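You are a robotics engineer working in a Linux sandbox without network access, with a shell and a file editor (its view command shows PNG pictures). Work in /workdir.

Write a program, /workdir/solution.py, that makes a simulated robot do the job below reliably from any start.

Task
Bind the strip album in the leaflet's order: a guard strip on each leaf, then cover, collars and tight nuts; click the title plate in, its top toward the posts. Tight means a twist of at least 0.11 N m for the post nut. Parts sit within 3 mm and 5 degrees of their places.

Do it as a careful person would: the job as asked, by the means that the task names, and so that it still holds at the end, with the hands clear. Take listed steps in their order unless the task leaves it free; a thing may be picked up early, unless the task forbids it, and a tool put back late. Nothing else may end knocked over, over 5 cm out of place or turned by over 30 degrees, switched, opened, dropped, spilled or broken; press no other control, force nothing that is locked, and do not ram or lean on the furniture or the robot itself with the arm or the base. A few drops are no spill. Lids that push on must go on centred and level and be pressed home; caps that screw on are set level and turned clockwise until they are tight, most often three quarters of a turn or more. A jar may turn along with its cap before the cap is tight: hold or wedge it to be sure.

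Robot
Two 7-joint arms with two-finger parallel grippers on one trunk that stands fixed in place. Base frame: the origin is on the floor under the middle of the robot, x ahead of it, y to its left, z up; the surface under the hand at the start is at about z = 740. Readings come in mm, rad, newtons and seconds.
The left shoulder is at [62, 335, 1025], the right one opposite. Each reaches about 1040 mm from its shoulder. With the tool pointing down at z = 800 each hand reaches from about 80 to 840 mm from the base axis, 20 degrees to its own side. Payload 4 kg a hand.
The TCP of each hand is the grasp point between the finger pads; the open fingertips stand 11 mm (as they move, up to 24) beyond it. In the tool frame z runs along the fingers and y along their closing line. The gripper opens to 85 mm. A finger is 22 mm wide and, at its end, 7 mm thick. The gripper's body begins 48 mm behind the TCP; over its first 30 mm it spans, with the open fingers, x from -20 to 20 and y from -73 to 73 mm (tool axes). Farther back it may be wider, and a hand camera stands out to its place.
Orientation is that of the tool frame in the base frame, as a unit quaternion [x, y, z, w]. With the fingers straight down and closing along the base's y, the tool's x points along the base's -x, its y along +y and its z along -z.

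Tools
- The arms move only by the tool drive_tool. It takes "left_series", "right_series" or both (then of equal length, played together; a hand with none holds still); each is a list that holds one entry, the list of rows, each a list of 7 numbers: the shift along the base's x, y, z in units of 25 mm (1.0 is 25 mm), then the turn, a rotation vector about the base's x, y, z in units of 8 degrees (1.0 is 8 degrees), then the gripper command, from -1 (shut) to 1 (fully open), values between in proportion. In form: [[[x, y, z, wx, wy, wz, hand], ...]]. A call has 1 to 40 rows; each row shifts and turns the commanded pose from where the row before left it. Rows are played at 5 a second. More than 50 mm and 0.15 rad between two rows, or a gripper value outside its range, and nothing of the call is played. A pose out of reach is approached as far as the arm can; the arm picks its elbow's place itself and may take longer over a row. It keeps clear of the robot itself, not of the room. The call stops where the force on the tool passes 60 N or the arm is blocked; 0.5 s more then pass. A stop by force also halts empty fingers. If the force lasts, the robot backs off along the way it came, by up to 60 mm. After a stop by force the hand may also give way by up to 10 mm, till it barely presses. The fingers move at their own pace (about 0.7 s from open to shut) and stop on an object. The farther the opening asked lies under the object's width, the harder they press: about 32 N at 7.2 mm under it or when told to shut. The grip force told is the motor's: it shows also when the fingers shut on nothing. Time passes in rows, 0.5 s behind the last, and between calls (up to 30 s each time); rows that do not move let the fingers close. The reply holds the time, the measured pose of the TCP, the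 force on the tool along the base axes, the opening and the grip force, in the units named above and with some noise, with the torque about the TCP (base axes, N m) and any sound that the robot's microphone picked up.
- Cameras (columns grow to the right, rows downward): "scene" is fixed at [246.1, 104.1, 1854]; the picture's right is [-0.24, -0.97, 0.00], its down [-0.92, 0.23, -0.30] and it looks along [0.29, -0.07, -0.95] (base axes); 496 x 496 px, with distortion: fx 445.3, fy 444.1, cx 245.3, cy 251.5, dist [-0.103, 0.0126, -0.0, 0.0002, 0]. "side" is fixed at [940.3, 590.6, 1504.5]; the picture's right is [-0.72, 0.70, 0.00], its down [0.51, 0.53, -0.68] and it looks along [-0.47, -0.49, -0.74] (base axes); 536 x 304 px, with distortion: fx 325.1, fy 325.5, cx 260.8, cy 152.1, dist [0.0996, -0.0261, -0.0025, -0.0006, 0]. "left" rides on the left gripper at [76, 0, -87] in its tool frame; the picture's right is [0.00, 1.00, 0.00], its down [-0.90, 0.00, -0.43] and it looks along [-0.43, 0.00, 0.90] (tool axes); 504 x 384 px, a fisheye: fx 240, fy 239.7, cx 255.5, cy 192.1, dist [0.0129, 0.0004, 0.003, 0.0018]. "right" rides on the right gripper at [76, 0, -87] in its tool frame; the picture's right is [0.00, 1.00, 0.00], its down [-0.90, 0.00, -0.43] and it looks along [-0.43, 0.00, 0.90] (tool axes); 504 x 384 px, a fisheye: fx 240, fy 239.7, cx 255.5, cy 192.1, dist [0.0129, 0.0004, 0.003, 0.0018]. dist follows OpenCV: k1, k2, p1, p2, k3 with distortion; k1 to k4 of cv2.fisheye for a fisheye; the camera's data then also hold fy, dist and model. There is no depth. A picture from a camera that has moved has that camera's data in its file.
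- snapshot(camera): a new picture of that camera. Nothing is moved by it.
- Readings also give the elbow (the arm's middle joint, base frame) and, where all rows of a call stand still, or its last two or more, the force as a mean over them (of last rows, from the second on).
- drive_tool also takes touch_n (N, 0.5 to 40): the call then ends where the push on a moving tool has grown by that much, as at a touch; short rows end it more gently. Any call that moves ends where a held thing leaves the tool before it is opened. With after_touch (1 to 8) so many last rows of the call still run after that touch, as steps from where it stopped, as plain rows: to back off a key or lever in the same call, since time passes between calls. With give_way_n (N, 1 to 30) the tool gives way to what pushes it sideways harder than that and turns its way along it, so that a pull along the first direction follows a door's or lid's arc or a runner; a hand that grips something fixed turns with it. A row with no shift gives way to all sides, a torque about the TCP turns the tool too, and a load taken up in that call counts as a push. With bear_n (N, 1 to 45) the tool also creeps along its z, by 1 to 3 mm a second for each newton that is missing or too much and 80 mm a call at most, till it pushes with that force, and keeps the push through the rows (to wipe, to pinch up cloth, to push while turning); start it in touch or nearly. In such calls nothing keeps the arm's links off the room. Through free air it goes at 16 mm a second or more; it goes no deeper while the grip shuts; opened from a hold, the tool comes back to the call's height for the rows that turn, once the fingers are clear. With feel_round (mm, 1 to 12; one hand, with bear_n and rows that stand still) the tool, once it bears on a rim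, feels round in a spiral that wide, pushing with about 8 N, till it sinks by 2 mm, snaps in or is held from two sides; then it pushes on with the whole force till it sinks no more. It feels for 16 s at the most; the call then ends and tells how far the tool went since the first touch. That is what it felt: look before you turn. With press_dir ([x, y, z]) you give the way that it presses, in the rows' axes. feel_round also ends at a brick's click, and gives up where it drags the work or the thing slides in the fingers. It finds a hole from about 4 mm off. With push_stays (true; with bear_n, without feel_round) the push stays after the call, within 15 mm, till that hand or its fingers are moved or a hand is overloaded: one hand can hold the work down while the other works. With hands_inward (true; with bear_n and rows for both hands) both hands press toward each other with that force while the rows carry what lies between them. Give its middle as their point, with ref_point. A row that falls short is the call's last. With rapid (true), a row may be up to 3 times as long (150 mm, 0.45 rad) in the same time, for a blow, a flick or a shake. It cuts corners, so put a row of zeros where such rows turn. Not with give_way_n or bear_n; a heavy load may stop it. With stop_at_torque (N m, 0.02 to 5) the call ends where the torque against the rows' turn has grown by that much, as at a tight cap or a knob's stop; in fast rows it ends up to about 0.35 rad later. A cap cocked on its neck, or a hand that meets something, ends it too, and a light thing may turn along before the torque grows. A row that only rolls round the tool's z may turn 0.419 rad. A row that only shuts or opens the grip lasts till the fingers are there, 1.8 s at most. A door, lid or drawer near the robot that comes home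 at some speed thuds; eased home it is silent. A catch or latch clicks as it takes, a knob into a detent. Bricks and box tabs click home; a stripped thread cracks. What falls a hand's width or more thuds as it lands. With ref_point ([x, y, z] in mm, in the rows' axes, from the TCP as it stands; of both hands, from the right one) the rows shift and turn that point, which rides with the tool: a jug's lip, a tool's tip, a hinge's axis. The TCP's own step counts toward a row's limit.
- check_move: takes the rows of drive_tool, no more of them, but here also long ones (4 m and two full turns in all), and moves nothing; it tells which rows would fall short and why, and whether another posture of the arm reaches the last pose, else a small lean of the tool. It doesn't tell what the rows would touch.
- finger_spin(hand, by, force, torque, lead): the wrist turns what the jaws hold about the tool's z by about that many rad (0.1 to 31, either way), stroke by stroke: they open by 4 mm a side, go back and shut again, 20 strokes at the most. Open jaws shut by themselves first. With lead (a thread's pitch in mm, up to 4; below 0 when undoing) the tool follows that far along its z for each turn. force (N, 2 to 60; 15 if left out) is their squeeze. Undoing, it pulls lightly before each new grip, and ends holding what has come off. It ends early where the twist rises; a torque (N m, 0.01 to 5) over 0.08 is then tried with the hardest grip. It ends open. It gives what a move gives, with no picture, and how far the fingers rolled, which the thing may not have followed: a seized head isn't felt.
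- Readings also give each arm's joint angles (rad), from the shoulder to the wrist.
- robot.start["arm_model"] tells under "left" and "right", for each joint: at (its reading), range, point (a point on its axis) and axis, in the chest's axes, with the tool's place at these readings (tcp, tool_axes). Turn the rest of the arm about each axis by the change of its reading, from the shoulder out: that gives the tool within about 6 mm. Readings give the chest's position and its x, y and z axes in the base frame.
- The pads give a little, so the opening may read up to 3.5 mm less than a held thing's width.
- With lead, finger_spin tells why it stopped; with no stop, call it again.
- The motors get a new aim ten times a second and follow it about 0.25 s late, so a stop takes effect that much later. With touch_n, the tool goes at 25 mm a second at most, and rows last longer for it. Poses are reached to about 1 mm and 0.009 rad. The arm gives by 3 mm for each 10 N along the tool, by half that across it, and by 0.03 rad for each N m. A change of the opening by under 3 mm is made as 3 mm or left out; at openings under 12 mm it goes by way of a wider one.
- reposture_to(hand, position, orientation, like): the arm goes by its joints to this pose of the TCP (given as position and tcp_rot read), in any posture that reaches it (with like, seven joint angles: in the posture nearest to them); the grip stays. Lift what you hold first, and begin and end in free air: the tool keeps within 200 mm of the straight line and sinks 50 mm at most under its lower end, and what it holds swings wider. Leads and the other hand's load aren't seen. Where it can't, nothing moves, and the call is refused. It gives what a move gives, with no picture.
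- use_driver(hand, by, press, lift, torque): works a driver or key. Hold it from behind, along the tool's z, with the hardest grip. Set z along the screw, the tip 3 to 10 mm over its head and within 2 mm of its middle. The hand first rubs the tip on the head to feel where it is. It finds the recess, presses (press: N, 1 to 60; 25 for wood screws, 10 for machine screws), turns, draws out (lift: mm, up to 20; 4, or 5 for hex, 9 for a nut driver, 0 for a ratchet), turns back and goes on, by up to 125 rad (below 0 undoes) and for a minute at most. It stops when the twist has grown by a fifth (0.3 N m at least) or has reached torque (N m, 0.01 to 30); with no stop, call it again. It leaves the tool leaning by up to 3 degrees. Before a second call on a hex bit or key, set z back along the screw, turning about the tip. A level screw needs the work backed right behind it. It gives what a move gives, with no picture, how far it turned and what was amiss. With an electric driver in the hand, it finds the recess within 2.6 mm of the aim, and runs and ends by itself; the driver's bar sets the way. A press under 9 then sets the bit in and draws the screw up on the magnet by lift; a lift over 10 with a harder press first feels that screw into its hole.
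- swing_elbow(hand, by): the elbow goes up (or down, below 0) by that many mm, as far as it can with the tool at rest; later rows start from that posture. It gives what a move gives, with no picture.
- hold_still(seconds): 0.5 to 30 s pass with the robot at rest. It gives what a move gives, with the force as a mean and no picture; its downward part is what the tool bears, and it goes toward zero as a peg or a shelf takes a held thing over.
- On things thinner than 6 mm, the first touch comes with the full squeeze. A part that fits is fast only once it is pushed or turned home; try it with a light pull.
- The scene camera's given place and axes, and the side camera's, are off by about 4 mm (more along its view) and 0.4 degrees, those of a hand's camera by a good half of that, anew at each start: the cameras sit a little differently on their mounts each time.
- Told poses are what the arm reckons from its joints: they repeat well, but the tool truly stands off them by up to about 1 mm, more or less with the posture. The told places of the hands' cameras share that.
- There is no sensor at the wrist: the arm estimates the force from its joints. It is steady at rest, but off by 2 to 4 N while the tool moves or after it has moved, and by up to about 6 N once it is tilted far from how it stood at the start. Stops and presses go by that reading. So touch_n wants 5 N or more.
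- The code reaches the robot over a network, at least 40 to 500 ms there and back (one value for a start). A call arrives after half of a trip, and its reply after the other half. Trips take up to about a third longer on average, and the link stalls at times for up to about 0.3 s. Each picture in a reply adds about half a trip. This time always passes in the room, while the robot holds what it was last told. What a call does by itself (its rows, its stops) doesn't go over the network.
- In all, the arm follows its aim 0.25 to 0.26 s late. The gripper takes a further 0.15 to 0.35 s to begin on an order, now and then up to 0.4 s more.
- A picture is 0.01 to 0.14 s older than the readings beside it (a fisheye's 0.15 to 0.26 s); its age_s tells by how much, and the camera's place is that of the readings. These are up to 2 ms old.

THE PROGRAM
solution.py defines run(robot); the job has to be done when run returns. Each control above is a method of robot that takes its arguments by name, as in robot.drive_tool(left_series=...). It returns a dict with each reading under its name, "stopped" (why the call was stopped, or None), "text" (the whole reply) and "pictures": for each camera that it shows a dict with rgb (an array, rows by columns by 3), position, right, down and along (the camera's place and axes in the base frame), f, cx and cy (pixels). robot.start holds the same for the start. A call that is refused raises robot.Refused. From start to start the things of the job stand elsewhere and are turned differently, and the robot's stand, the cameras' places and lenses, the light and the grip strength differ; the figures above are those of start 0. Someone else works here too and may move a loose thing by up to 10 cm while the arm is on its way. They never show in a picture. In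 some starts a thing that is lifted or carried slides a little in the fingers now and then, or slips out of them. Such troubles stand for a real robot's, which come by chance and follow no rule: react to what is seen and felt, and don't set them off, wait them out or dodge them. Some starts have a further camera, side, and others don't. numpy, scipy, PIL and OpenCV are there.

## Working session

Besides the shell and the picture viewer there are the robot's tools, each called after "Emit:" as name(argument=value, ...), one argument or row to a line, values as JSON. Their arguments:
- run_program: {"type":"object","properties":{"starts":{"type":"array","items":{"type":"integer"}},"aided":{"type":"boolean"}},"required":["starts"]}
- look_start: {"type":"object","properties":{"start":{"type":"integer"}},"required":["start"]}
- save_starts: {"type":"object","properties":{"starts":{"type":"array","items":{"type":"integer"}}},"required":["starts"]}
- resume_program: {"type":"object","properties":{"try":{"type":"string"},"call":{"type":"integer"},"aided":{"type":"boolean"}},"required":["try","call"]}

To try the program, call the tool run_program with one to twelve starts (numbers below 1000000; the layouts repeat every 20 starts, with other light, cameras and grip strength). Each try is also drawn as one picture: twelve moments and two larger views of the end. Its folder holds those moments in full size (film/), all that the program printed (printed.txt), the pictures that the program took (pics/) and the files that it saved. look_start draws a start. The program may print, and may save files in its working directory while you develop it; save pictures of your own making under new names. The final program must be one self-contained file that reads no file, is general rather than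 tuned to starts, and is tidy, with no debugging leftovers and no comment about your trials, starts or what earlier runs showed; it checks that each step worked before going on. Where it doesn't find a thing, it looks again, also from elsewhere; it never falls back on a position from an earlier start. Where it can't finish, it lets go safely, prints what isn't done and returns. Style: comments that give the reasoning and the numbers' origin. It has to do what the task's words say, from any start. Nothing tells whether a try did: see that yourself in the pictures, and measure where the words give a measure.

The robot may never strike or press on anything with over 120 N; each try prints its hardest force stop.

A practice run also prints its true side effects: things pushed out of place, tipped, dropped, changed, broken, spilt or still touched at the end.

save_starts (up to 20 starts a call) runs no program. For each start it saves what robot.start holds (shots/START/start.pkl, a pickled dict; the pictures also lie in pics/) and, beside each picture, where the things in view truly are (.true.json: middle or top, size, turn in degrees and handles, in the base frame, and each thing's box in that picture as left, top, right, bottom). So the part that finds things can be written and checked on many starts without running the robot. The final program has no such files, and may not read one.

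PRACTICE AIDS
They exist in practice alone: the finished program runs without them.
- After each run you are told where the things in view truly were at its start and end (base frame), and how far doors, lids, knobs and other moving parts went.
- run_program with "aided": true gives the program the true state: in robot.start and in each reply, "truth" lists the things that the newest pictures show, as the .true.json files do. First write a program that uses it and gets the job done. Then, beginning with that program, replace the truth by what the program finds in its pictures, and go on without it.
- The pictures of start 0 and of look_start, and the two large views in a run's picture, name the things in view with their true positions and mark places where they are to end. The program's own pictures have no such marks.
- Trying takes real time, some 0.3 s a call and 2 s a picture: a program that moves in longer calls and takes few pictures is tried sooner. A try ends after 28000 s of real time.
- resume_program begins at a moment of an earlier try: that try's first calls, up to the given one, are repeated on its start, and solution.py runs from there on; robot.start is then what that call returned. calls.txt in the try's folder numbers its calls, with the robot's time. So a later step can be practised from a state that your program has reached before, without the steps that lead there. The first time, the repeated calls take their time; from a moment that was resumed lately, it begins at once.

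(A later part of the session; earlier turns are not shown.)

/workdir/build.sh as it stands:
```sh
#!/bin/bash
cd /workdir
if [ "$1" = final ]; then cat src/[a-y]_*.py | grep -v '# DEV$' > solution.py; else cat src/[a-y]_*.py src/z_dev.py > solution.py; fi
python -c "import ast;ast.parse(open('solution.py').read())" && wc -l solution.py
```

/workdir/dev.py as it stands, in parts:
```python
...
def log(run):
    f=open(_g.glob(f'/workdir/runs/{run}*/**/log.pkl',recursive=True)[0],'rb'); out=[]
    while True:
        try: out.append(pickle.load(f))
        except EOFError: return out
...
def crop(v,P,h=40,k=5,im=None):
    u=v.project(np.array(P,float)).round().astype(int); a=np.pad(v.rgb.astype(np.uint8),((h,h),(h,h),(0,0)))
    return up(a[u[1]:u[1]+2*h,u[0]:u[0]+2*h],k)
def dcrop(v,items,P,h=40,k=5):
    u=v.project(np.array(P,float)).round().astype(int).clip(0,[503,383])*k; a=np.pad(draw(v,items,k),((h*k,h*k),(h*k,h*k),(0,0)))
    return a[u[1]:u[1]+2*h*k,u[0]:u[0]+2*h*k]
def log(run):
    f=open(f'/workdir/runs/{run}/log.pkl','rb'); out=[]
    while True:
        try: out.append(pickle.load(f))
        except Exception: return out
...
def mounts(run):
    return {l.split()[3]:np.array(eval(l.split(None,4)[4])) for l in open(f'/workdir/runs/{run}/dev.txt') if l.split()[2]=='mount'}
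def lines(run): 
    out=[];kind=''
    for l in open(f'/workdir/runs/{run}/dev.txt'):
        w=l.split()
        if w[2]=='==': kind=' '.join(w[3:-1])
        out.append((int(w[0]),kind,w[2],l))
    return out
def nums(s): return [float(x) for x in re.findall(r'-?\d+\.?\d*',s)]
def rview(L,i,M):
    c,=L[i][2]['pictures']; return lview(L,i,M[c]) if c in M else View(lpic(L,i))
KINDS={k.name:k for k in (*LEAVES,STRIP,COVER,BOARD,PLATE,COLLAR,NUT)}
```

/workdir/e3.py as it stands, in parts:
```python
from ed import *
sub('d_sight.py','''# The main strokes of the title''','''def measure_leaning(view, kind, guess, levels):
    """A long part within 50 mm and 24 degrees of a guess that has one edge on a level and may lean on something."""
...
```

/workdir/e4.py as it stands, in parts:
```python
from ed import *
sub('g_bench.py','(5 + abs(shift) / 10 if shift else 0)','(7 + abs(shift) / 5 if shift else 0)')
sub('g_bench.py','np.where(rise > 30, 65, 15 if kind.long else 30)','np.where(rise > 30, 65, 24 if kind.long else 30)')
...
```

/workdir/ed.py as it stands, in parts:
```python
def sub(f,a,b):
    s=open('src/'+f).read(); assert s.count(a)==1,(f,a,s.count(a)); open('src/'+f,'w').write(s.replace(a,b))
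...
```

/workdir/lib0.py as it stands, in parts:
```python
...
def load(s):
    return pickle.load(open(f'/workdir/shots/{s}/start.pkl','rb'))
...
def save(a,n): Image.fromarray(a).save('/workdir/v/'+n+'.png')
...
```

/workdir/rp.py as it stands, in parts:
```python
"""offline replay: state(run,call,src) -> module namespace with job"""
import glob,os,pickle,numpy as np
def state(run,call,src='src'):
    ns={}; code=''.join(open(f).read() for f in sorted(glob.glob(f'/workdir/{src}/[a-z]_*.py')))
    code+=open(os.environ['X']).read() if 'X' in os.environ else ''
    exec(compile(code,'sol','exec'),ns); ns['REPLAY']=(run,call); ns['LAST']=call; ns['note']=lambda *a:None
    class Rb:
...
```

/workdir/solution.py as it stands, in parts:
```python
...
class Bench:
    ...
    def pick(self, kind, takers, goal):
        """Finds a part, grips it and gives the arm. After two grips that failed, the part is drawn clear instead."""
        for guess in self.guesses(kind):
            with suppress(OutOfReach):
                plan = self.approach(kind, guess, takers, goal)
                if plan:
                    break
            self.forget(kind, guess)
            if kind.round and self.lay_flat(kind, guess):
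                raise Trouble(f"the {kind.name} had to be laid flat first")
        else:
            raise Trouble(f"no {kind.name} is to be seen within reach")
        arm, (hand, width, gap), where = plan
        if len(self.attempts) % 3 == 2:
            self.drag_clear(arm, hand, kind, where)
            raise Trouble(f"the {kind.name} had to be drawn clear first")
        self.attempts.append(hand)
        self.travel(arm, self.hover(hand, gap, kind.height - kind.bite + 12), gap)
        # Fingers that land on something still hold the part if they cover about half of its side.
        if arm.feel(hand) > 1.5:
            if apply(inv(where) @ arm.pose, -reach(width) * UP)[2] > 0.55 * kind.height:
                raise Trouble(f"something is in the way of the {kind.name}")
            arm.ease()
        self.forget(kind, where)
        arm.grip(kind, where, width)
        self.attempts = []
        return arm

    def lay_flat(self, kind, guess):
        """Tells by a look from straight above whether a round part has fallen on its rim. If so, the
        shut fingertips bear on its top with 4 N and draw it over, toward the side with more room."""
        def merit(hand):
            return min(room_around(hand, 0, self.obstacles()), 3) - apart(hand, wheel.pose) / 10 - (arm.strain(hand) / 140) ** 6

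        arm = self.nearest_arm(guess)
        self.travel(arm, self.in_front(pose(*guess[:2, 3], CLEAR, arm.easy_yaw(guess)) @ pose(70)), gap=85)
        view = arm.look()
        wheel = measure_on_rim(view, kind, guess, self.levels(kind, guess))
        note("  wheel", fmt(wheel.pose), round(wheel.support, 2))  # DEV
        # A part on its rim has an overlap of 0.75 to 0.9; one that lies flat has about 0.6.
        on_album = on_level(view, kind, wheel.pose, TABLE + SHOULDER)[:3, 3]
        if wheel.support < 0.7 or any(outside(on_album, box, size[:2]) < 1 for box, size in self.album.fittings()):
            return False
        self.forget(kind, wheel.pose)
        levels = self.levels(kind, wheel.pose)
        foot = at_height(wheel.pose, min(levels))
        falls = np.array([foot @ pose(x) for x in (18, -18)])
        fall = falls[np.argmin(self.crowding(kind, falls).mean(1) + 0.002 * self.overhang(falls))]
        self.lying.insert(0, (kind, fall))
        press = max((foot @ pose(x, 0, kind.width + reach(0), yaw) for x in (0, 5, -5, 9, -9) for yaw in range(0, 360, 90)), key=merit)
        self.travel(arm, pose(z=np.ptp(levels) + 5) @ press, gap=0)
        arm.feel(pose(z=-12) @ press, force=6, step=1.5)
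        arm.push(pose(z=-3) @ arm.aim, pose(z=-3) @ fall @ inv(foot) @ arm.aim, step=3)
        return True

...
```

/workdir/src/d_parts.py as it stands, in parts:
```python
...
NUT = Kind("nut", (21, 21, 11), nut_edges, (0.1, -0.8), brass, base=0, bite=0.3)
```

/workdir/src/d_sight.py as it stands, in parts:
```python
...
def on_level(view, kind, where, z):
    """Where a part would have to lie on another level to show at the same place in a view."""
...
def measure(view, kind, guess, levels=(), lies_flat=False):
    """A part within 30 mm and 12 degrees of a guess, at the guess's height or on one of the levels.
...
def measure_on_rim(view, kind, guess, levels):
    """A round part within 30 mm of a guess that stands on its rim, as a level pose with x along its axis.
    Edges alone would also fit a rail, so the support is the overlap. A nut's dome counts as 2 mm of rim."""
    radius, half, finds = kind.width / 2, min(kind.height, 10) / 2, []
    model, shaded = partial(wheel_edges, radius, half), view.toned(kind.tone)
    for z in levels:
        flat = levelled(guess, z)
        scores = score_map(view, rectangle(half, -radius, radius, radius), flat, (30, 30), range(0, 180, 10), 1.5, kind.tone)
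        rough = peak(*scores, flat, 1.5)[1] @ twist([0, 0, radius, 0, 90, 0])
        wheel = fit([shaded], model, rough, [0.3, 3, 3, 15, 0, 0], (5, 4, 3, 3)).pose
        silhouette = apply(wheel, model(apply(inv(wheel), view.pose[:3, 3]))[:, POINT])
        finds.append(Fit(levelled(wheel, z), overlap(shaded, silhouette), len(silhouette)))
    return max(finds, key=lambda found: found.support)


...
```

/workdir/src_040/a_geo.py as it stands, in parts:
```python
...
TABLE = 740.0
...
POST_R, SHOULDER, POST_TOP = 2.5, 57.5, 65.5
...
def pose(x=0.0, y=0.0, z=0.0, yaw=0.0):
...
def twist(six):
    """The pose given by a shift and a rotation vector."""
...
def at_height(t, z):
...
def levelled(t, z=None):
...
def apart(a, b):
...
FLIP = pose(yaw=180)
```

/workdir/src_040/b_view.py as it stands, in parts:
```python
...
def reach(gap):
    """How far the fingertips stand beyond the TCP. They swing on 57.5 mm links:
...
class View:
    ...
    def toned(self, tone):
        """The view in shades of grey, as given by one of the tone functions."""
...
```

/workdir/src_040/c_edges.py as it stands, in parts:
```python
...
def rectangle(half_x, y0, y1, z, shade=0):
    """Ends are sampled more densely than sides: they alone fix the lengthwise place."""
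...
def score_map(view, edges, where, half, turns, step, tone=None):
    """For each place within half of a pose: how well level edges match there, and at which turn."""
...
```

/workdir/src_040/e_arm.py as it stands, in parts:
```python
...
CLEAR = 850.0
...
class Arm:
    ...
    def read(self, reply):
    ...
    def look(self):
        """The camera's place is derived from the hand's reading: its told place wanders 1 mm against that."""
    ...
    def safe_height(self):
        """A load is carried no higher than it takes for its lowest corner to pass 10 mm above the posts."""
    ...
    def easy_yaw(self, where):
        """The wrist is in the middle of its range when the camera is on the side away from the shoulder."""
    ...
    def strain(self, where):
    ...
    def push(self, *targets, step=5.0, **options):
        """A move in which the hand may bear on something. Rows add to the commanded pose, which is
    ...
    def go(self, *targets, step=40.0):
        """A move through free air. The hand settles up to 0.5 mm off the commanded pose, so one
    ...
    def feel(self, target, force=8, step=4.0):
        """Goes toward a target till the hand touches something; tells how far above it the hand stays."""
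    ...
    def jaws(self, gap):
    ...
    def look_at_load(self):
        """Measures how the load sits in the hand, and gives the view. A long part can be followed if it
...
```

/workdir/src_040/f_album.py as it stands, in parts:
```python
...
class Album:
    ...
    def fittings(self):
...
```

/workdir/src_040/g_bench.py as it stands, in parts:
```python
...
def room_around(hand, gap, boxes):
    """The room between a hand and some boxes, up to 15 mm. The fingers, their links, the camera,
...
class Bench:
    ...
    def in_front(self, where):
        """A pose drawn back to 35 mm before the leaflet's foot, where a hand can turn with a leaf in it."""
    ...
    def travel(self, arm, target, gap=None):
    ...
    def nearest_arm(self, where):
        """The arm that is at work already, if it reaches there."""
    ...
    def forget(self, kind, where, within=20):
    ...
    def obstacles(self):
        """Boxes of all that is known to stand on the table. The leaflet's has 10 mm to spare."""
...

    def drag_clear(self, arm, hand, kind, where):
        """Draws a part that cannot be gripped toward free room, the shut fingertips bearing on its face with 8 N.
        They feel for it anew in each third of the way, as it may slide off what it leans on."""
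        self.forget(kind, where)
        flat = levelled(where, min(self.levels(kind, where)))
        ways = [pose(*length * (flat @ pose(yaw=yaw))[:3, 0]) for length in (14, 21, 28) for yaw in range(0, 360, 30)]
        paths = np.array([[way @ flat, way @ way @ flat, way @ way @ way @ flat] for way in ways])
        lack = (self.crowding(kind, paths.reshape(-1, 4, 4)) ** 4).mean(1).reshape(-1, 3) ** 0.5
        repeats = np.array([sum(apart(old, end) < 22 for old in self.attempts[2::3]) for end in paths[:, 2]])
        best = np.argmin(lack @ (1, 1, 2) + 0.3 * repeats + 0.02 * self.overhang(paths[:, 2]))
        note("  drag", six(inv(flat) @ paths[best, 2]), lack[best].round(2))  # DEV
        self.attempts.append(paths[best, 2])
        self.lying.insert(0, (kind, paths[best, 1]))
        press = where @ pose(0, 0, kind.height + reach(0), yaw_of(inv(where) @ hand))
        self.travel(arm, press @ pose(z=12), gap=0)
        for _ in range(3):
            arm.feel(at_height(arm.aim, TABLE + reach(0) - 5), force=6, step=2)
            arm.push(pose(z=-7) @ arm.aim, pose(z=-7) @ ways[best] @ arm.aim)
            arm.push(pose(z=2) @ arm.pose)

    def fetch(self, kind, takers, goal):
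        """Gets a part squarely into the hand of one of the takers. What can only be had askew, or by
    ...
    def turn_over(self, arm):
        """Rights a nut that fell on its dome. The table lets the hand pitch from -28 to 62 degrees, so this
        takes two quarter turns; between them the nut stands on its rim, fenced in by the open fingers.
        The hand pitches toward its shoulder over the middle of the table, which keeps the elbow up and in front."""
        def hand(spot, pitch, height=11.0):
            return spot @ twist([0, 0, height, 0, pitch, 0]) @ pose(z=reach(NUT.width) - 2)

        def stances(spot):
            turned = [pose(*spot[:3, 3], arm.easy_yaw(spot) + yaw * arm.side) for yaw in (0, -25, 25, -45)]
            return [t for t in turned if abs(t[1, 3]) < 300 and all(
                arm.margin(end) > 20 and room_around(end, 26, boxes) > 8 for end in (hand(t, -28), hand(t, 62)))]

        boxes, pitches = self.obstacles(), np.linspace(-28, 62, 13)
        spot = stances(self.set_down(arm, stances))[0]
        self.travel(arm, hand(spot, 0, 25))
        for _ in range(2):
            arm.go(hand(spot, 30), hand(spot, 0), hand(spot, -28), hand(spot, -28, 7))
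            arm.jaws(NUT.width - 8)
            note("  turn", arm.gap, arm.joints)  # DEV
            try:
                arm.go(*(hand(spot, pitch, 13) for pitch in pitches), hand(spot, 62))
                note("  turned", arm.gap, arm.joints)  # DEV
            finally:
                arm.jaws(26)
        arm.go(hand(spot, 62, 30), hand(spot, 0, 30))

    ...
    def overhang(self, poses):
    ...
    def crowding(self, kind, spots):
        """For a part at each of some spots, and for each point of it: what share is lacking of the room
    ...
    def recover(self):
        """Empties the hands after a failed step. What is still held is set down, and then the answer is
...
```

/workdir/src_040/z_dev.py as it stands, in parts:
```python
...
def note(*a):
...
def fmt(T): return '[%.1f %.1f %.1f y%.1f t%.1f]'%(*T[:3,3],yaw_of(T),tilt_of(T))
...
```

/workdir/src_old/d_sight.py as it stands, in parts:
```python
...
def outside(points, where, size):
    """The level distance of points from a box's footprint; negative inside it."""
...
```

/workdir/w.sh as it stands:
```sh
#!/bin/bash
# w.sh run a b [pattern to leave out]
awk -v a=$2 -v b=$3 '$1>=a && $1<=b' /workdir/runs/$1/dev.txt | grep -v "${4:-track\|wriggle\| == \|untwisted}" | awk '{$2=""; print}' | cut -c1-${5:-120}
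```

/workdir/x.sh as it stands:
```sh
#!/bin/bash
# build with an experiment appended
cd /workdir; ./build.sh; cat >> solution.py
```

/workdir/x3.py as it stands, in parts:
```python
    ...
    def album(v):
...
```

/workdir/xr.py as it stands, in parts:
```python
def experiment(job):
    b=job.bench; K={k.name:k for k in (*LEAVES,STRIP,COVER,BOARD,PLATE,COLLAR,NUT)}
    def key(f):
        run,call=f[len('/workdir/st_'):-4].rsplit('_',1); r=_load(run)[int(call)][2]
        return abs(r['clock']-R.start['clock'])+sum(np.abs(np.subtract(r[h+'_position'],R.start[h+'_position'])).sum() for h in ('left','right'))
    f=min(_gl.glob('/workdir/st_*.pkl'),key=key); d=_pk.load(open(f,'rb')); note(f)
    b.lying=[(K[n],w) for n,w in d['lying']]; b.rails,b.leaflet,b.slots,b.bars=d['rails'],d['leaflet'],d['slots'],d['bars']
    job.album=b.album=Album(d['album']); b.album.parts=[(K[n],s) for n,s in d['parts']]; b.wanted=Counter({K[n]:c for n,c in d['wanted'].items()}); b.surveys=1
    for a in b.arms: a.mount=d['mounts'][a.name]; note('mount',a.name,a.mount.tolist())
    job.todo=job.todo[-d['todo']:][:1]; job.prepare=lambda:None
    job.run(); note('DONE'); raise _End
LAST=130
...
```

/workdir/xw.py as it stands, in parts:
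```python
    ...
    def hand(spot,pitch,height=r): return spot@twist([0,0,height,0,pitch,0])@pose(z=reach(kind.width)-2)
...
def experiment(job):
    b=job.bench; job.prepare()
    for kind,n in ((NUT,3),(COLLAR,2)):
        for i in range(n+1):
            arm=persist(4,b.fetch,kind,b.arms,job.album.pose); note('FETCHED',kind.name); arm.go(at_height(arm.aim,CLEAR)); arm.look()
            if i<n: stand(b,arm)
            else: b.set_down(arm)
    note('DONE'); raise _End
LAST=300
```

```bash
cd /workdir && cat > t_rim5.py <<'E'
from dev import *
ims=[]
for run in sys.argv[1:]:
    L=log(run); M=mounts(run); name='nut'
    for n,_,what,l in lines(run):
        if what=='measure': name=l.split()[3]
        if what=='wheel':
            x=nums(l.split(None,3)[3]); v=rview(L,n,M); k=KINDS[name]
            f=measure_on_rim(v,k,pose(*x[:4]),[740,750]); P=f.pose@twist([0,0,k.width/2,0,90,0])
            im=np.hstack([crop(v,P[:3,3],24,3),dcrop(v.toned(k.tone),[(partial(wheel_edges,k.width/2,min(k.height,10)/2),P)],P[:3,3],24,3)]).copy()
            cv2.putText(im,'%s %d %.2f'%(run[9:],n,f.support),(2,12),0,0.42,(0,0,255),1); ims.append(im)
while len(ims)%5: ims.append(ims[0]*0)
save(np.vstack([np.hstack(ims[i:i+5]) for i in range(0,len(ims),5)]),'a')
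E
python t_rim5.py 041_start81 041_start86;  ./w.sh 041_start81 182 204 "xx" 150; tail -n +195 runs/041_start81/calls.txt | head -8 | cut -c1-200
```

```text
182  TROUBLE the nut had to be laid flat first
182  plan left [411.6 171.2 764.6 y-166.4 t0.0] [0.0 0.0 24.6 0.0 0.0 90.0] -1.4 31.0
185  measure nut [412.4 164.2 740.0 y103.6 t0.0] 0.85 40
185  plan left [412.4 164.2 764.6 y-166.4 t0.0] [0.0 0.0 24.6 0.0 0.0 90.0] -1.4 31.0
187  measure nut [411.1 163.9 740.0 y103.6 t0.0] 1.0 40
187  agree [411.1 163.9 740.0 y103.6 t0.0] 1.3
187  plan left [411.1 163.9 764.6 y-166.4 t0.0] [0.0 0.0 24.6 0.0 0.0 90.0] -1.4 31.0
189  feel left [-0.2 -0.0 0.4 -0.0 -0.0 -0.2] False
190  grip left nut 20.3 [0.2 0.0 -25.0 0.0 0.0 0.0]
191  set down nut [415.9 154.6 765.0 y-166.7 t0.0]
193  feel left [0.1 -0.1 -0.2 0.0 -0.0 0.0] True
197  turn 19.9 [0.597, 0.894, -0.126, 1.602, 0.396, 1.108, 0.3]
198  astray left [-3.7 -0.4 2.1 -0.2 0.6 -0.2]
199  astray left [-2.8 -0.5 1.5 -0.2 0.5 0. ]
200  TROUBLE the left arm fell short
200  plan left [415.6 154.5 764.4 y103.3 t0.0] [0.0 0.0 24.6 -0.0 0.0 -90.0] -1.1 31.0
201  astray left [ 6.2 0.4 -3.7 0.4 -1.3 0. ]
204  measure nut [416.8 156.7 739.8 y-166.7 t0.0] 0.48 40
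195 423.4 s drive_tool
196 426.8 s drive_tool
197 428.9 s drive_tool
198 432.4 s drive_tool
199 433.4 s drive_tool
200 435.4 s drive_tool
201 436.7 s drive_tool
202 437.7 s drive_tool
```

View /workdir/v/a.png

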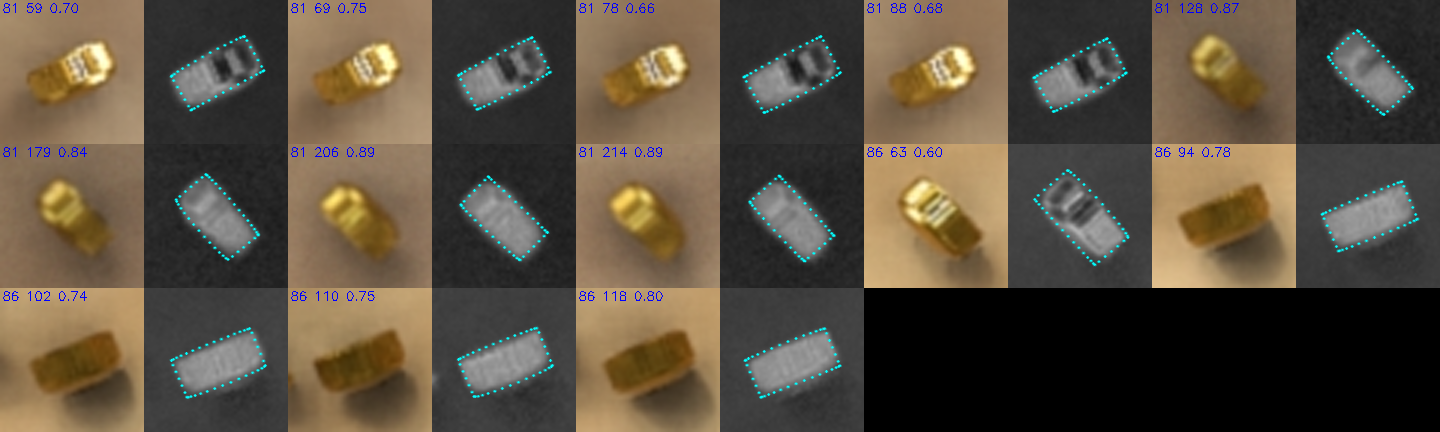

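```bash
cd /workdir && cat > e_tmp.py <<'E'
from ed import *
s=open('src/g_bench.py').read()
a=s.index('    def lay_flat'); b=s.index('    def drag_clear')
s=s[:a]+'''    def on_rim(self, kind, guess):
        """Looks from straight above whether a round part has fallen on its rim, and then gives its pose.
        Its overlap is 0.7 to 0.9 then; the album's own fittings may reach that too."""
        arm, levels = self.nearest_arm(guess), self.levels(kind, guess)
        self.travel(arm, self.in_front(pose(*guess[:2, 3], CLEAR, arm.easy_yaw(guess)) @ pose(70)), gap=85)
        view = arm.look()
        wheel = measure_on_rim(view, kind, guess, levels)
        note("  wheel", fmt(wheel.pose), round(wheel.support, 2))  # DEV
        on_album = on_level(view, kind, wheel.pose, TABLE + SHOULDER)[:3, 3]
        fitting = any(outside(on_album, box, size[:2]) < 1 for box, size in self.album.fittings())
        return None if fitting or wheel.support < max(0.6, measure(view, kind, guess, levels).support) else wheel.pose

    def topple(self, kind, wheel):
        """Lays a part flat that stands on its rim. Bearing on its top with 4 N, the shut fingertips slide it
        toward the roomier side. Then they push it over from behind, rising as they go so that it cannot slide."""
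        def merit(hand):
            return min(room_around(hand, 0, self.obstacles()), 3) - apart(hand, wheel) / 10 - (arm.strain(hand) / 140) ** 6

        def tips(x, z, yaw):
            return foot @ pose(x, 0, z + reach(0), yaw)

        self.forget(kind, wheel)
        arm, levels = self.nearest_arm(wheel), self.levels(kind, wheel)
        feet = np.array([at_height(t, min(levels)) for t in (wheel, wheel @ FLIP)])
        lack = sum(self.crowding(kind, feet @ pose(x)).mean(1) for x in (20, 40))
        foot = feet[np.argmin(lack + 0.01 * self.overhang(feet @ pose(40)))]
        self.lying.insert(0, (kind, foot @ pose(35)))
        x, z, yaw = max(itertools.product((0, 5, 9), [kind.width], range(0, 360, 90)), key=lambda way: merit(tips(*way)))
        self.travel(arm, tips(x, z + np.ptp(levels) + 5, yaw), gap=0)
        z += arm.feel(tips(x, z - 8, yaw), force=6, step=1.5) - 8
        arm.push(tips(x, z - 3, yaw), tips(x + 28, z - 3, yaw), tips(x + 28, z + 4, yaw), tips(6, z + 4, yaw), step=3)
        arm.feel(tips(6, z - 10, yaw), force=6)
        arm.push(tips(28, z, yaw))

'''+s[b:]
open('src/g_bench.py','w').write(s)
sub('g_bench.py','''            if kind.round and self.lay_flat(kind, guess):
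''','''            wheel = self.on_rim(kind, guess) if kind.round else None
            if wheel is not None:
                self.topple(kind, wheel)
''')
sub('g_bench.py','''                arm.go(*(hand(spot, pitch, 13) for pitch in pitches), hand(spot, 62))''','''                arm.push(*(hand(spot, pitch, 13) for pitch in pitches), hand(spot, 62), step=40)''')
sub('d_sight.py','''    model, shaded = partial(wheel_edges, radius, half), view.toned(kind.tone)
    for z in levels:
        flat = levelled(guess, z)
        scores = score_map(view, rectangle(half, -radius, radius, radius), flat, (30, 30), range(0, 180, 10), 1.5, kind.tone)
''','''    model = partial(wheel_edges, radius, half)
    for z, tone in itertools.product(levels, [brass, gleam] if kind is NUT else [kind.tone]):
        flat, shaded = levelled(guess, z), view.toned(tone)
        scores = score_map(view, rectangle(half, -radius, radius, radius), flat, (30, 30), range(0, 180, 10), 1.5, tone)
''')
E
python e_tmp.py; python t_rim5.py 041_start81 041_start86; sed -i 's/((NUT,3),(COLLAR,2))/((NUT,2),(COLLAR,2))/; s/LAST=300/LAST=260/' xw.py; ./x.sh < xw.py
```

```text
1954 solution.py
```

Emit:
run_program(
  starts=[86,92],
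  aided=true,
)

```text
start 86: the program ran to its end; ended at 404 s after 151 calls; force stops 0; side effects: none; picture: runs/042_start86/film.png
truly, at the start (base frame, mm): album back board middle [603.0, 26.0, 773.0], turned 77.0 degrees; yellow album leaf middle [645.0, -158.0, 753.0], turned -89.0 degrees; guard strip middle [509.0, 419.0, 752.0], turned -100.0 degrees; blue album leaf middle [501.0, 201.0, 753.0], turned -91.0 degrees; guard strip middle [553.0, 412.0, 752.0], turned -100.0 degrees; red album leaf middle [558.0, -160.0, 753.0], turned -89.0 degrees; guard strip middle [598.0, 404.0, 752.0], turned -100.0 degrees; green album leaf middle [675.0, 198.0, 753.0], turned -91.0 degrees; guard strip middle [642.0, 396.0, 752.0], turned -100.0 degrees; orange album leaf middle [471.0, -161.0, 753.0], turned -89.0 degrees; guard strip middle [686.0, 389.0, 752.0], turned -100.0 degrees; purple album leaf middle [588.0, 200.0, 753.0], turned -91.0 degrees; guard strip middle [731.0, 381.0, 752.0], turned -100.0 degrees; album cover middle [743.0, -349.0, 753.0], turned -117.0 degrees; post collar middle [585.0, -261.0, 743.0], turned -155.0 degrees; post collar middle [435.0, 202.0, 743.0], turned -135.0 degrees
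truly, at the end (base frame, mm): album back board middle [603.0, 26.0, 773.0], turned 77.0 degrees; yellow album leaf middle [645.0, -158.0, 753.0], turned -89.0 degrees; guard strip middle [509.0, 419.0, 752.0], turned -100.0 degrees; blue album leaf middle [501.0, 202.0, 753.0], turned -91.0 degrees; guard strip middle [553.0, 412.0, 752.0], turned -100.0 degrees; red album leaf middle [558.0, -160.0, 753.0], turned -89.0 degrees; guard strip middle [598.0, 404.0, 752.0], turned -100.0 degrees; green album leaf middle [675.0, 198.0, 753.0], turned -91.0 degrees; guard strip middle [642.0, 396.0, 752.0], turned -100.0 degrees; orange album leaf middle [471.0, -161.0, 753.0], turned -89.0 degrees; guard strip middle [686.0, 389.0, 752.0], turned -100.0 degrees; purple album leaf middle [588.0, 200.0, 753.0], turned -91.0 degrees; guard strip middle [731.0, 381.0, 752.0], turned -100.0 degrees; album cover middle [743.0, -349.0, 753.0], turned -117.0 degrees; post collar middle [585.0, -261.0, 743.0], turned -155.0 degrees; post collar middle [474.0, -10.0, 743.0], turned -140.0 degrees
Once more: the nut had to be laid flat first.
Once more: the nut had to be laid flat first.
Stopped: the left arm stopped in row 3 (left hand): the held thing left the tool; the commanded pose is now the measured one. Not done: yellow leaf, guard strip, blue leaf, guard strip, red leaf, guard strip, green leaf, guard strip, orange leaf, guard strip, purple leaf, guard strip, cover, title plate, collar, collar, nut, nut.

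start 92: the program ran to its end; ended at 400 s after 166 calls; force stops 0; side effects: none; picture: runs/042_start92/film.png
truly, at the start (base frame, mm): album back board middle [697.0, -24.0, 773.0], turned -71.0 degrees; yellow album leaf middle [690.0, -203.0, 753.0], turned -86.0 degrees; guard strip middle [554.0, 379.0, 752.0], turned -104.0 degrees; blue album leaf middle [543.0, 165.0, 753.0], turned -90.0 degrees; guard strip middle [598.0, 368.0, 752.0], turned -104.0 degrees; red album leaf middle [603.0, -208.0, 753.0], turned -86.0 degrees; guard strip middle [641.0, 357.0, 752.0], turned -104.0 degrees; green album leaf middle [717.0, 165.0, 753.0], turned -90.0 degrees; guard strip middle [685.0, 347.0, 752.0], turned -104.0 degrees; orange album leaf middle [516.0, -214.0, 753.0], turned -86.0 degrees; guard strip middle [729.0, 336.0, 752.0], turned -104.0 degrees; purple album leaf middle [630.0, 165.0, 753.0], turned -90.0 degrees; guard strip middle [772.0, 325.0, 752.0], turned -104.0 degrees; album cover middle [788.0, -379.0, 753.0], turned -81.0 degrees; post collar middle [783.0, 164.0, 743.0], turned -177.0 degrees; post collar middle [467.0, 61.0, 743.0], turned -139.0 degrees
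truly, at the end (base frame, mm): album back board middle [667.0, -10.0, 773.0], turned -72.0 degrees; yellow album leaf middle [690.0, -203.0, 753.0], turned -86.0 degrees; guard strip middle [554.0, 379.0, 752.0], turned -104.0 degrees; blue album leaf middle [543.0, 165.0, 753.0], turned -90.0 degrees; guard strip middle [598.0, 368.0, 752.0], turned -104.0 degrees; red album leaf middle [603.0, -208.0, 753.0], turned -86.0 degrees; guard strip middle [641.0, 357.0, 752.0], turned -104.0 degrees; green album leaf middle [717.0, 165.0, 753.0], turned -90.0 degrees; guard strip middle [685.0, 347.0, 752.0], turned -104.0 degrees; orange album leaf middle [516.0, -214.0, 753.0], turned -86.0 degrees; guard strip middle [729.0, 336.0, 752.0], turned -104.0 degrees; purple album leaf middle [630.0, 165.0, 753.0], turned -90.0 degrees; guard strip middle [772.0, 325.0, 752.0], turned -104.0 degrees; album cover middle [788.0, -379.0, 753.0], turned -81.0 degrees; post collar middle [783.0, 164.0, 743.0], turned -177.0 degrees; post collar middle [515.0, 21.0, 743.0], turned -156.0 degrees
Once more: the nut had to be laid flat first.
Once more: the nut had to be laid flat first.
Stopped: the left arm stopped in row 2 (left hand): the held thing left the tool; the commanded pose is now the measured one. Not done: yellow leaf, guard strip, blue leaf, guard strip, red leaf, guard strip, green leaf, guard strip, orange leaf, guard strip, purple leaf, guard strip, cover, title plate, collar, collar, nut, nut.
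```

```bash
cd /workdir; for s in 86 92; do grep "wheel\|STOOD\|FETCH\|turned\|TROUBLE\|agree\|STOP" runs/042_start$s/dev.txt | cut -c1-70; echo; done
```

```text
40 131s   agree [402.9 124.4 740.0 y-0.0 t0.0] 0.4
44 138s FETCHED nut
56 171s STOOD nut [514.0 60.0 740.0 y103.7 t0.0]
61 180s   wheel [518.3 59.6 740.0 y-79.7 t0.0] 0.76
66 199s TROUBLE the nut had to be laid flat first
71 207s   agree [521.8 40.3 740.0 y-79.7 t0.0] 0.6
75 213s FETCHED nut
87 247s STOOD nut [514.0 44.0 740.0 y102.2 t0.0]
92 256s   wheel [513.8 43.4 740.0 y-82.0 t0.0] 0.76
97 275s TROUBLE the nut had to be laid flat first
102 283s   agree [509.9 58.6 740.0 y98.0 t0.0] 0.9
113 314s   turned 20.3 [-0.731, 1.525, -1.059, 2.0, 0.279, 0.021, 1.49
117 326s   turned 20.3 [-0.723, 1.517, -1.052, 1.99, 0.227, 0.033, 1.5
124 339s   agree [513.9 64.7 740.0 y-172.4 t0.0] 0.4
128 345s FETCHED nut
138 368s   agree [434.7 202.0 740.0 y-0.0 t0.0] 0.4
141 374s FETCHED collar
150 399s STOPPED the left arm stopped in row 3 (left hand): the held t

39 124s   agree [697.6 -25.3 740.3 y-72.1 t0.0] 0.9
53 152s   agree [515.2 7.2 740.0 y-0.0 t0.0] 0.1
57 158s FETCHED nut
69 186s STOOD nut [515.5 5.6 740.0 y169.0 t0.0]
74 194s   wheel [518.0 7.0 740.0 y168.7 t0.0] 0.84
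79 211s TROUBLE the nut had to be laid flat first
85 225s   agree [562.8 -4.2 740.0 y-11.3 t0.0] 0.7
89 230s FETCHED nut
101 260s STOOD nut [555.5 -10.4 740.0 y-101.7 t0.0]
106 268s   wheel [555.7 -9.2 740.0 y-101.5 t0.0] 0.82
111 286s TROUBLE the nut had to be laid flat first
117 293s   agree [551.8 -20.2 740.0 y-101.5 t0.0] 0.7
128 323s   turned 20.0 [-0.586, 1.525, -1.07, 1.824, 0.023, 0.099, 1.6
132 333s   turned 20.3 [-0.585, 1.52, -1.063, 1.826, -0.031, 0.098, 1.
139 344s   agree [555.0 -22.8 740.0 y168.5 t0.0] 0.3
143 349s FETCHED nut
153 371s   agree [467.7 61.2 740.0 y-0.0 t0.0] 0.6
156 376s FETCHED collar
165 395s STOPPED the left arm stopped in row 2 (left hand): the held t
```

```bash
cd /workdir && X=xd.py python rp.py 036_start73 640 src_036 | tail -1; ls st_036*; python - <<'E'
s=open('xr.py').read()
a=s.index("    job.todo=job.todo[-d"); b=s.index("_init=")
s=s[:a]+'''    import random as rd; rd.seed(SEED)
    for n in range(40):
        for i in range(8):
            try:
                b.recover(); arm=b.fetch(NUT,b.arms,job.album.pose); arm.go(at_height(arm.aim,CLEAR)); arm.look_at_load(); note('FETCHED',i); break
            except Trouble as t: note('TROUBLE',t)
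        else: note('FAILED'); raise _End
        if R.n>LAST-25: raise _End
        b.attempts=[]
        spot=job.album.pose@pose(rd.uniform(-70,70),rd.choice((-1,1))*rd.uniform(25,36),0,0)
        spot=pose(*spot[:2,3],arm.safe_height(),arm.easy_yaw(spot)+rd.uniform(-90,90))
        try: b.travel(arm,spot); arm.jaws(40); arm.jaws(13)
        except Trouble as t: note('DROP',fmt(spot))
SEED=1; LAST=420
'''+s[b:]
open('xr2.py','w').write(s)
E
python - <<'E'
import pickle,numpy as np
d=pickle.load(open('/workdir/st_036_start73_640.pkl','rb')); print([(n,w[:3,3].round()) for n,w in d['lying']],d['wanted'],d['album'][:3,3],len(d['parts']))
E
./x.sh < xr2.py
```

```text
st_036_start61_312.pkl
st_036_start64_47.pkl
st_036_start73_640.pkl
[('nut', array([582., -12., 817.]))] {'back board': 0, 'yellow leaf': 0, 'guard strip': 0, 'blue leaf': 0, 'red leaf': 0, 'green leaf': 0, 'orange leaf': 0, 'purple leaf': 0, 'cover': 0, 'title plate': 0, 'collar': 0, 'nut': 1} [587.16449764  39.28354491 740.        ] 18
1954 solution.py
```

Emit:
resume_program(
  try="036_start73",
  call=640,
)

```text
start 73: the program crashed; ended at 1183 s after 0 calls; force stops 0; side effects: none; picture: runs/043_start73/film.png
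truly, at the start (base frame, mm): album back board middle [589.0, 38.0, 773.0], turned -83.0 degrees; yellow album leaf middle [672.0, -163.0, 753.0], turned -93.0 degrees; guard strip middle [421.0, 377.0, 752.0], turned -90.0 degrees; blue album leaf middle [460.0, 198.0, 753.0], turned -85.0 degrees; guard strip middle [466.0, 376.0, 752.0], turned -90.0 degrees; red album leaf middle [585.0, -159.0, 753.0], turned -93.0 degrees; guard strip middle [511.0, 376.0, 752.0], turned -90.0 degrees; green album leaf middle [634.0, 213.0, 753.0], turned -85.0 degrees; guard strip middle [556.0, 376.0, 752.0], turned -90.0 degrees; orange album leaf middle [498.0, -155.0, 753.0], turned -93.0 degrees; guard strip middle [601.0, 376.0, 752.0], turned -90.0 degrees; purple album leaf middle [547.0, 205.0, 753.0], turned -85.0 degrees; guard strip middle [646.0, 376.0, 752.0], turned -90.0 degrees; album cover middle [711.0, -356.0, 753.0], turned -93.0 degrees; post collar middle [409.0, -3.0, 743.0], turned -115.0 degrees; post collar middle [428.0, -293.0, 743.0], turned -72.0 degrees
truly, at the end (base frame, mm): album back board middle [587.0, 40.0, 773.0], turned -85.0 degrees; yellow album leaf middle [587.0, 40.0, 751.0], turned -84.0 degrees; guard strip middle [606.0, 41.0, 770.0], turned -85.0 degrees; blue album leaf middle [587.0, 40.0, 757.0], turned -85.0 degrees; guard strip middle [606.0, 42.0, 764.0], turned -85.0 degrees; red album leaf middle [587.0, 39.0, 763.0], turned -85.0 degrees; guard strip middle [607.0, 41.0, 758.0], turned -85.0 degrees; green album leaf middle [587.0, 40.0, 769.0], turned -85.0 degrees; guard strip middle [606.0, 42.0, 752.0], turned -85.0 degrees; orange album leaf middle [587.0, 39.0, 775.0], turned -85.0 degrees; guard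 strip middle [607.0, 42.0, 782.0], turned -84.0 degrees; purple album leaf middle [587.0, 40.0, 781.0], turned -84.0 degrees; guard strip middle [607.0, 42.0, 776.0], turned -85.0 degrees; album cover middle [587.0, 39.0, 788.0], turned -84.0 degrees; post collar middle [602.0, 91.0, 794.0], turned -47.0 degrees; post collar middle [612.0, -8.0, 794.0], turned -165.0 degrees
Traceback (most recent call last):
  File "solution.py", line 1950, in run
    try: experiment(job)
         ~~~~~~~~~~^^^^^
  File "solution.py", line 1960, in experiment
    f=min(_gl.glob('/workdir/st_*.pkl'),key=key); d=_pk.load(open(f,'rb')); note(f)
  File "solution.py", line 1959, in key
    return abs(r['clock']-R.start['clock'])+sum(np.abs(np.subtract(r[h+'_position'],R.start[h+'_position'])).sum() for h in ('left','right'))
               ~^^^^^^^^^
KeyError: 'clock'
```

```bash
cd /workdir; grep "wheel\|DROP\|FETCH\|turned\|TROUBLE\|FAIL\|STOP" runs/043_start73/dev.txt | cut -c1-70
```

```text
grep: runs/043_start73/dev.txt: No such file or directory
```

```bash
cd /workdir && rm -f st_040_start233_481.pkl && cat xr2.py && ./x.sh < xr2.py && tail -5 solution.py
```

```text
def experiment(job):
    b=job.bench; K={k.name:k for k in (*LEAVES,STRIP,COVER,BOARD,PLATE,COLLAR,NUT)}
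    def key(f):
        run,call=f[len('/workdir/st_'):-4].rsplit('_',1); r=_load(run)[int(call)][2]
        return abs(r['clock']-R.start['clock'])+sum(np.abs(np.subtract(r[h+'_position'],R.start[h+'_position'])).sum() for h in ('left','right'))
    f=min(_gl.glob('/workdir/st_*.pkl'),key=key); d=_pk.load(open(f,'rb')); note(f)
    b.lying=[(K[n],w) for n,w in d['lying']]; b.rails,b.leaflet,b.slots,b.bars=d['rails'],d['leaflet'],d['slots'],d['bars']
    job.album=b.album=Album(d['album']); b.album.parts=[(K[n],s) for n,s in d['parts']]; b.wanted=Counter({K[n]:c for n,c in d['wanted'].items()}); b.surveys=1
    for a in b.arms: a.mount=d['mounts'][a.name]; note('mount',a.name,a.mount.tolist())
    import random as rd; rd.seed(SEED)
    for n in range(40):
        for i in range(8):
            try:
                b.recover(); arm=b.fetch(NUT,b.arms,job.album.pose); arm.go(at_height(arm.aim,CLEAR)); arm.look_at_load(); note('FETCHED',i); break
            except Trouble as t: note('TROUBLE',t)
        else: note('FAILED'); raise _End
        if R.n>LAST-25: raise _End
        b.attempts=[]
        spot=job.album.pose@pose(rd.uniform(-70,70),rd.choice((-1,1))*rd.uniform(25,36),0,0)
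        spot=pose(*spot[:2,3],arm.safe_height(),arm.easy_yaw(spot)+rd.uniform(-90,90))
        try: b.travel(arm,spot); arm.jaws(40); arm.jaws(13)
        except Trouble as t: note('DROP',fmt(spot))
SEED=1; LAST=420
_init=_Rec.__init__
def _i(s,r):
    _init(s,r); s.start=dict(s.start,pictures=_full(_load('023_start6')[0][2])['pictures'])
_Rec.__init__=_i
1954 solution.py
SEED=1; LAST=420
_init=_Rec.__init__
def _i(s,r):
    _init(s,r); s.start=dict(s.start,pictures=_full(_load('023_start6')[0][2])['pictures'])
_Rec.__init__=_i
```

Emit:
resume_program(
  try="036_start73",
  call=640,
)

```text
start 73: the program ran to its end; ended at 1937 s after 404 calls; force stops 0; side effects: sa nut1 is still touched; picture: runs/044_start73/film.png
truly, at the start (base frame, mm): album back board middle [589.0, 38.0, 773.0], turned -83.0 degrees; yellow album leaf middle [672.0, -163.0, 753.0], turned -93.0 degrees; guard strip middle [421.0, 377.0, 752.0], turned -90.0 degrees; blue album leaf middle [460.0, 198.0, 753.0], turned -85.0 degrees; guard strip middle [466.0, 376.0, 752.0], turned -90.0 degrees; red album leaf middle [585.0, -159.0, 753.0], turned -93.0 degrees; guard strip middle [511.0, 376.0, 752.0], turned -90.0 degrees; green album leaf middle [634.0, 213.0, 753.0], turned -85.0 degrees; guard strip middle [556.0, 376.0, 752.0], turned -90.0 degrees; orange album leaf middle [498.0, -155.0, 753.0], turned -93.0 degrees; guard strip middle [601.0, 376.0, 752.0], turned -90.0 degrees; purple album leaf middle [547.0, 205.0, 753.0], turned -85.0 degrees; guard strip middle [646.0, 376.0, 752.0], turned -90.0 degrees; album cover middle [711.0, -356.0, 753.0], turned -93.0 degrees; post collar middle [409.0, -3.0, 743.0], turned -115.0 degrees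; post collar middle [428.0, -293.0, 743.0], turned -72.0 degrees
truly, at the end (base frame, mm): album back board middle [588.0, 32.0, 773.0], turned -83.0 degrees; yellow album leaf middle [589.0, 31.0, 751.0], turned -83.0 degrees; blue album leaf middle [588.0, 32.0, 757.0], turned -83.0 degrees; red album leaf middle [589.0, 31.0, 763.0], turned -83.0 degrees; green album leaf middle [589.0, 31.0, 769.0], turned -83.0 degrees; orange album leaf middle [589.0, 31.0, 775.0], turned -82.0 degrees; purple album leaf middle [589.0, 32.0, 781.0], turned -82.0 degrees; album cover middle [588.0, 32.0, 788.0], turned -82.0 degrees; post collar middle [601.0, 84.0, 794.0], turned -44.0 degrees; post collar middle [615.0, -15.0, 794.0], turned -140.0 degrees; title plate middle [580.0, 31.0, 792.0], turned -83.0 degrees; post nut middle [602.0, 84.0, 804.0], turned -68.0 degrees; post nut middle [481.0, -17.0, 831.0], turned -144.0 degrees; leaf rack middle [584.0, -159.0, 745.0], turned -93.0 degrees; leaf rack middle [548.0, 209.0, 745.0], turned -83.0 degrees; battery middle [495.0, -540.0, 765.0], turned -90.0 degrees
```

```bash
cd /workdir && grep "wheel\|DROP\|FETCH\|turned\|TROUBLE\|FAIL\|STOP" runs/044_start73/dev.txt | cut -c1-200
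```

```text
5 1190s   wheel [557.5 -1.2 791.0 y-178.1 t0.0] 0.52
34 1244s FETCHED 0
37 1249s DROP [554.6 87.6 840.6 y-140.2 t0.0]
43 1262s   wheel [576.0 63.4 791.0 y-83.7 t0.0] 0.65
59 1281s FETCHED 0
62 1287s DROP [620.0 49.6 839.8 y79.8 t0.0]
73 1302s FETCHED 0
76 1307s DROP [610.4 107.9 840.2 y-155.3 t0.0]
83 1321s   wheel [603.7 92.6 791.0 y-130.1 t0.0] 0.7
105 1367s   turned 20.8 [-0.871, 1.524, -1.005, 2.142, 0.688, -0.017, 1.155]
109 1376s   turned 20.3 [-0.867, 1.52, -1.004, 2.143, 0.654, -0.026, 1.189]
122 1392s FETCHED 0
125 1399s DROP [608.3 111.4 839.8 y-147.9 t0.0]
132 1414s   wheel [602.9 91.8 791.0 y-116.0 t0.0] 0.73
149 1439s FETCHED 0
152 1446s DROP [553.6 23.2 839.8 y63.1 t0.0]
157 1458s   wheel [547.5 23.8 740.0 y-173.7 t0.0] 0.84
162 1480s TROUBLE the nut had to be laid flat first
178 1513s   turned 20.8 [0.658, 1.192, 0.031, 2.454, 0.028, -1.593, -0.016]
182 1525s   turned 20.3 [0.668, 1.185, 0.045, 2.452, 0.035, -1.58, -0.03]
195 1541s FETCHED 1
198 1546s DROP [545.6 102.0 840.2 y132.9 t0.0]
209 1568s TROUBLE the nut is not in the fingers
220 1583s FETCHED 1
223 1591s DROP [616.2 81.9 840.0 y-138.1 t0.0]
229 1606s   wheel [603.3 84.0 791.0 y-4.4 t0.0] 0.7
250 1645s   turned 20.3 [-0.365, 1.3, -0.6, 2.349, 0.602, -0.887, 0.84]
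254 1655s   turned 20.3 [-0.386, 1.316, -0.623, 2.347, 0.59, -0.871, 0.874]
267 1671s FETCHED 0
270 1677s DROP [621.7 5.5 840.9 y121.7 t0.0]
277 1692s   wheel [588.4 13.2 791.0 y-173.5 t0.0] 0.6
294 1716s FETCHED 0
297 1723s DROP [624.9 18.1 840.5 y-132.6 t0.0]
313 1759s   turned 20.8 [-0.319, 1.297, -0.625, 2.309, 0.59, -0.843, 0.829]
317 1769s   turned 20.3 [-0.356, 1.326, -0.672, 2.309, 0.552, -0.817, 0.894]
330 1784s FETCHED 0
333 1792s DROP [559.1 48.4 840.2 y-121.3 t0.0]
338 1800s   wheel [525.9 46.5 791.0 y-16.4 t0.0] 0.59
354 1818s FETCHED 0
357 1824s DROP [559.0 -14.1 840.5 y-143.9 t0.0]
387 1910s   turned 20.3 [0.538, 1.171, -0.168, 2.402, 0.007, -1.497, 0.18]
391 1921s   turned 20.3 [0.543, 1.178, -0.166, 2.403, 0.005, -1.51, 0.18]
404 1937s FETCHED 0
```

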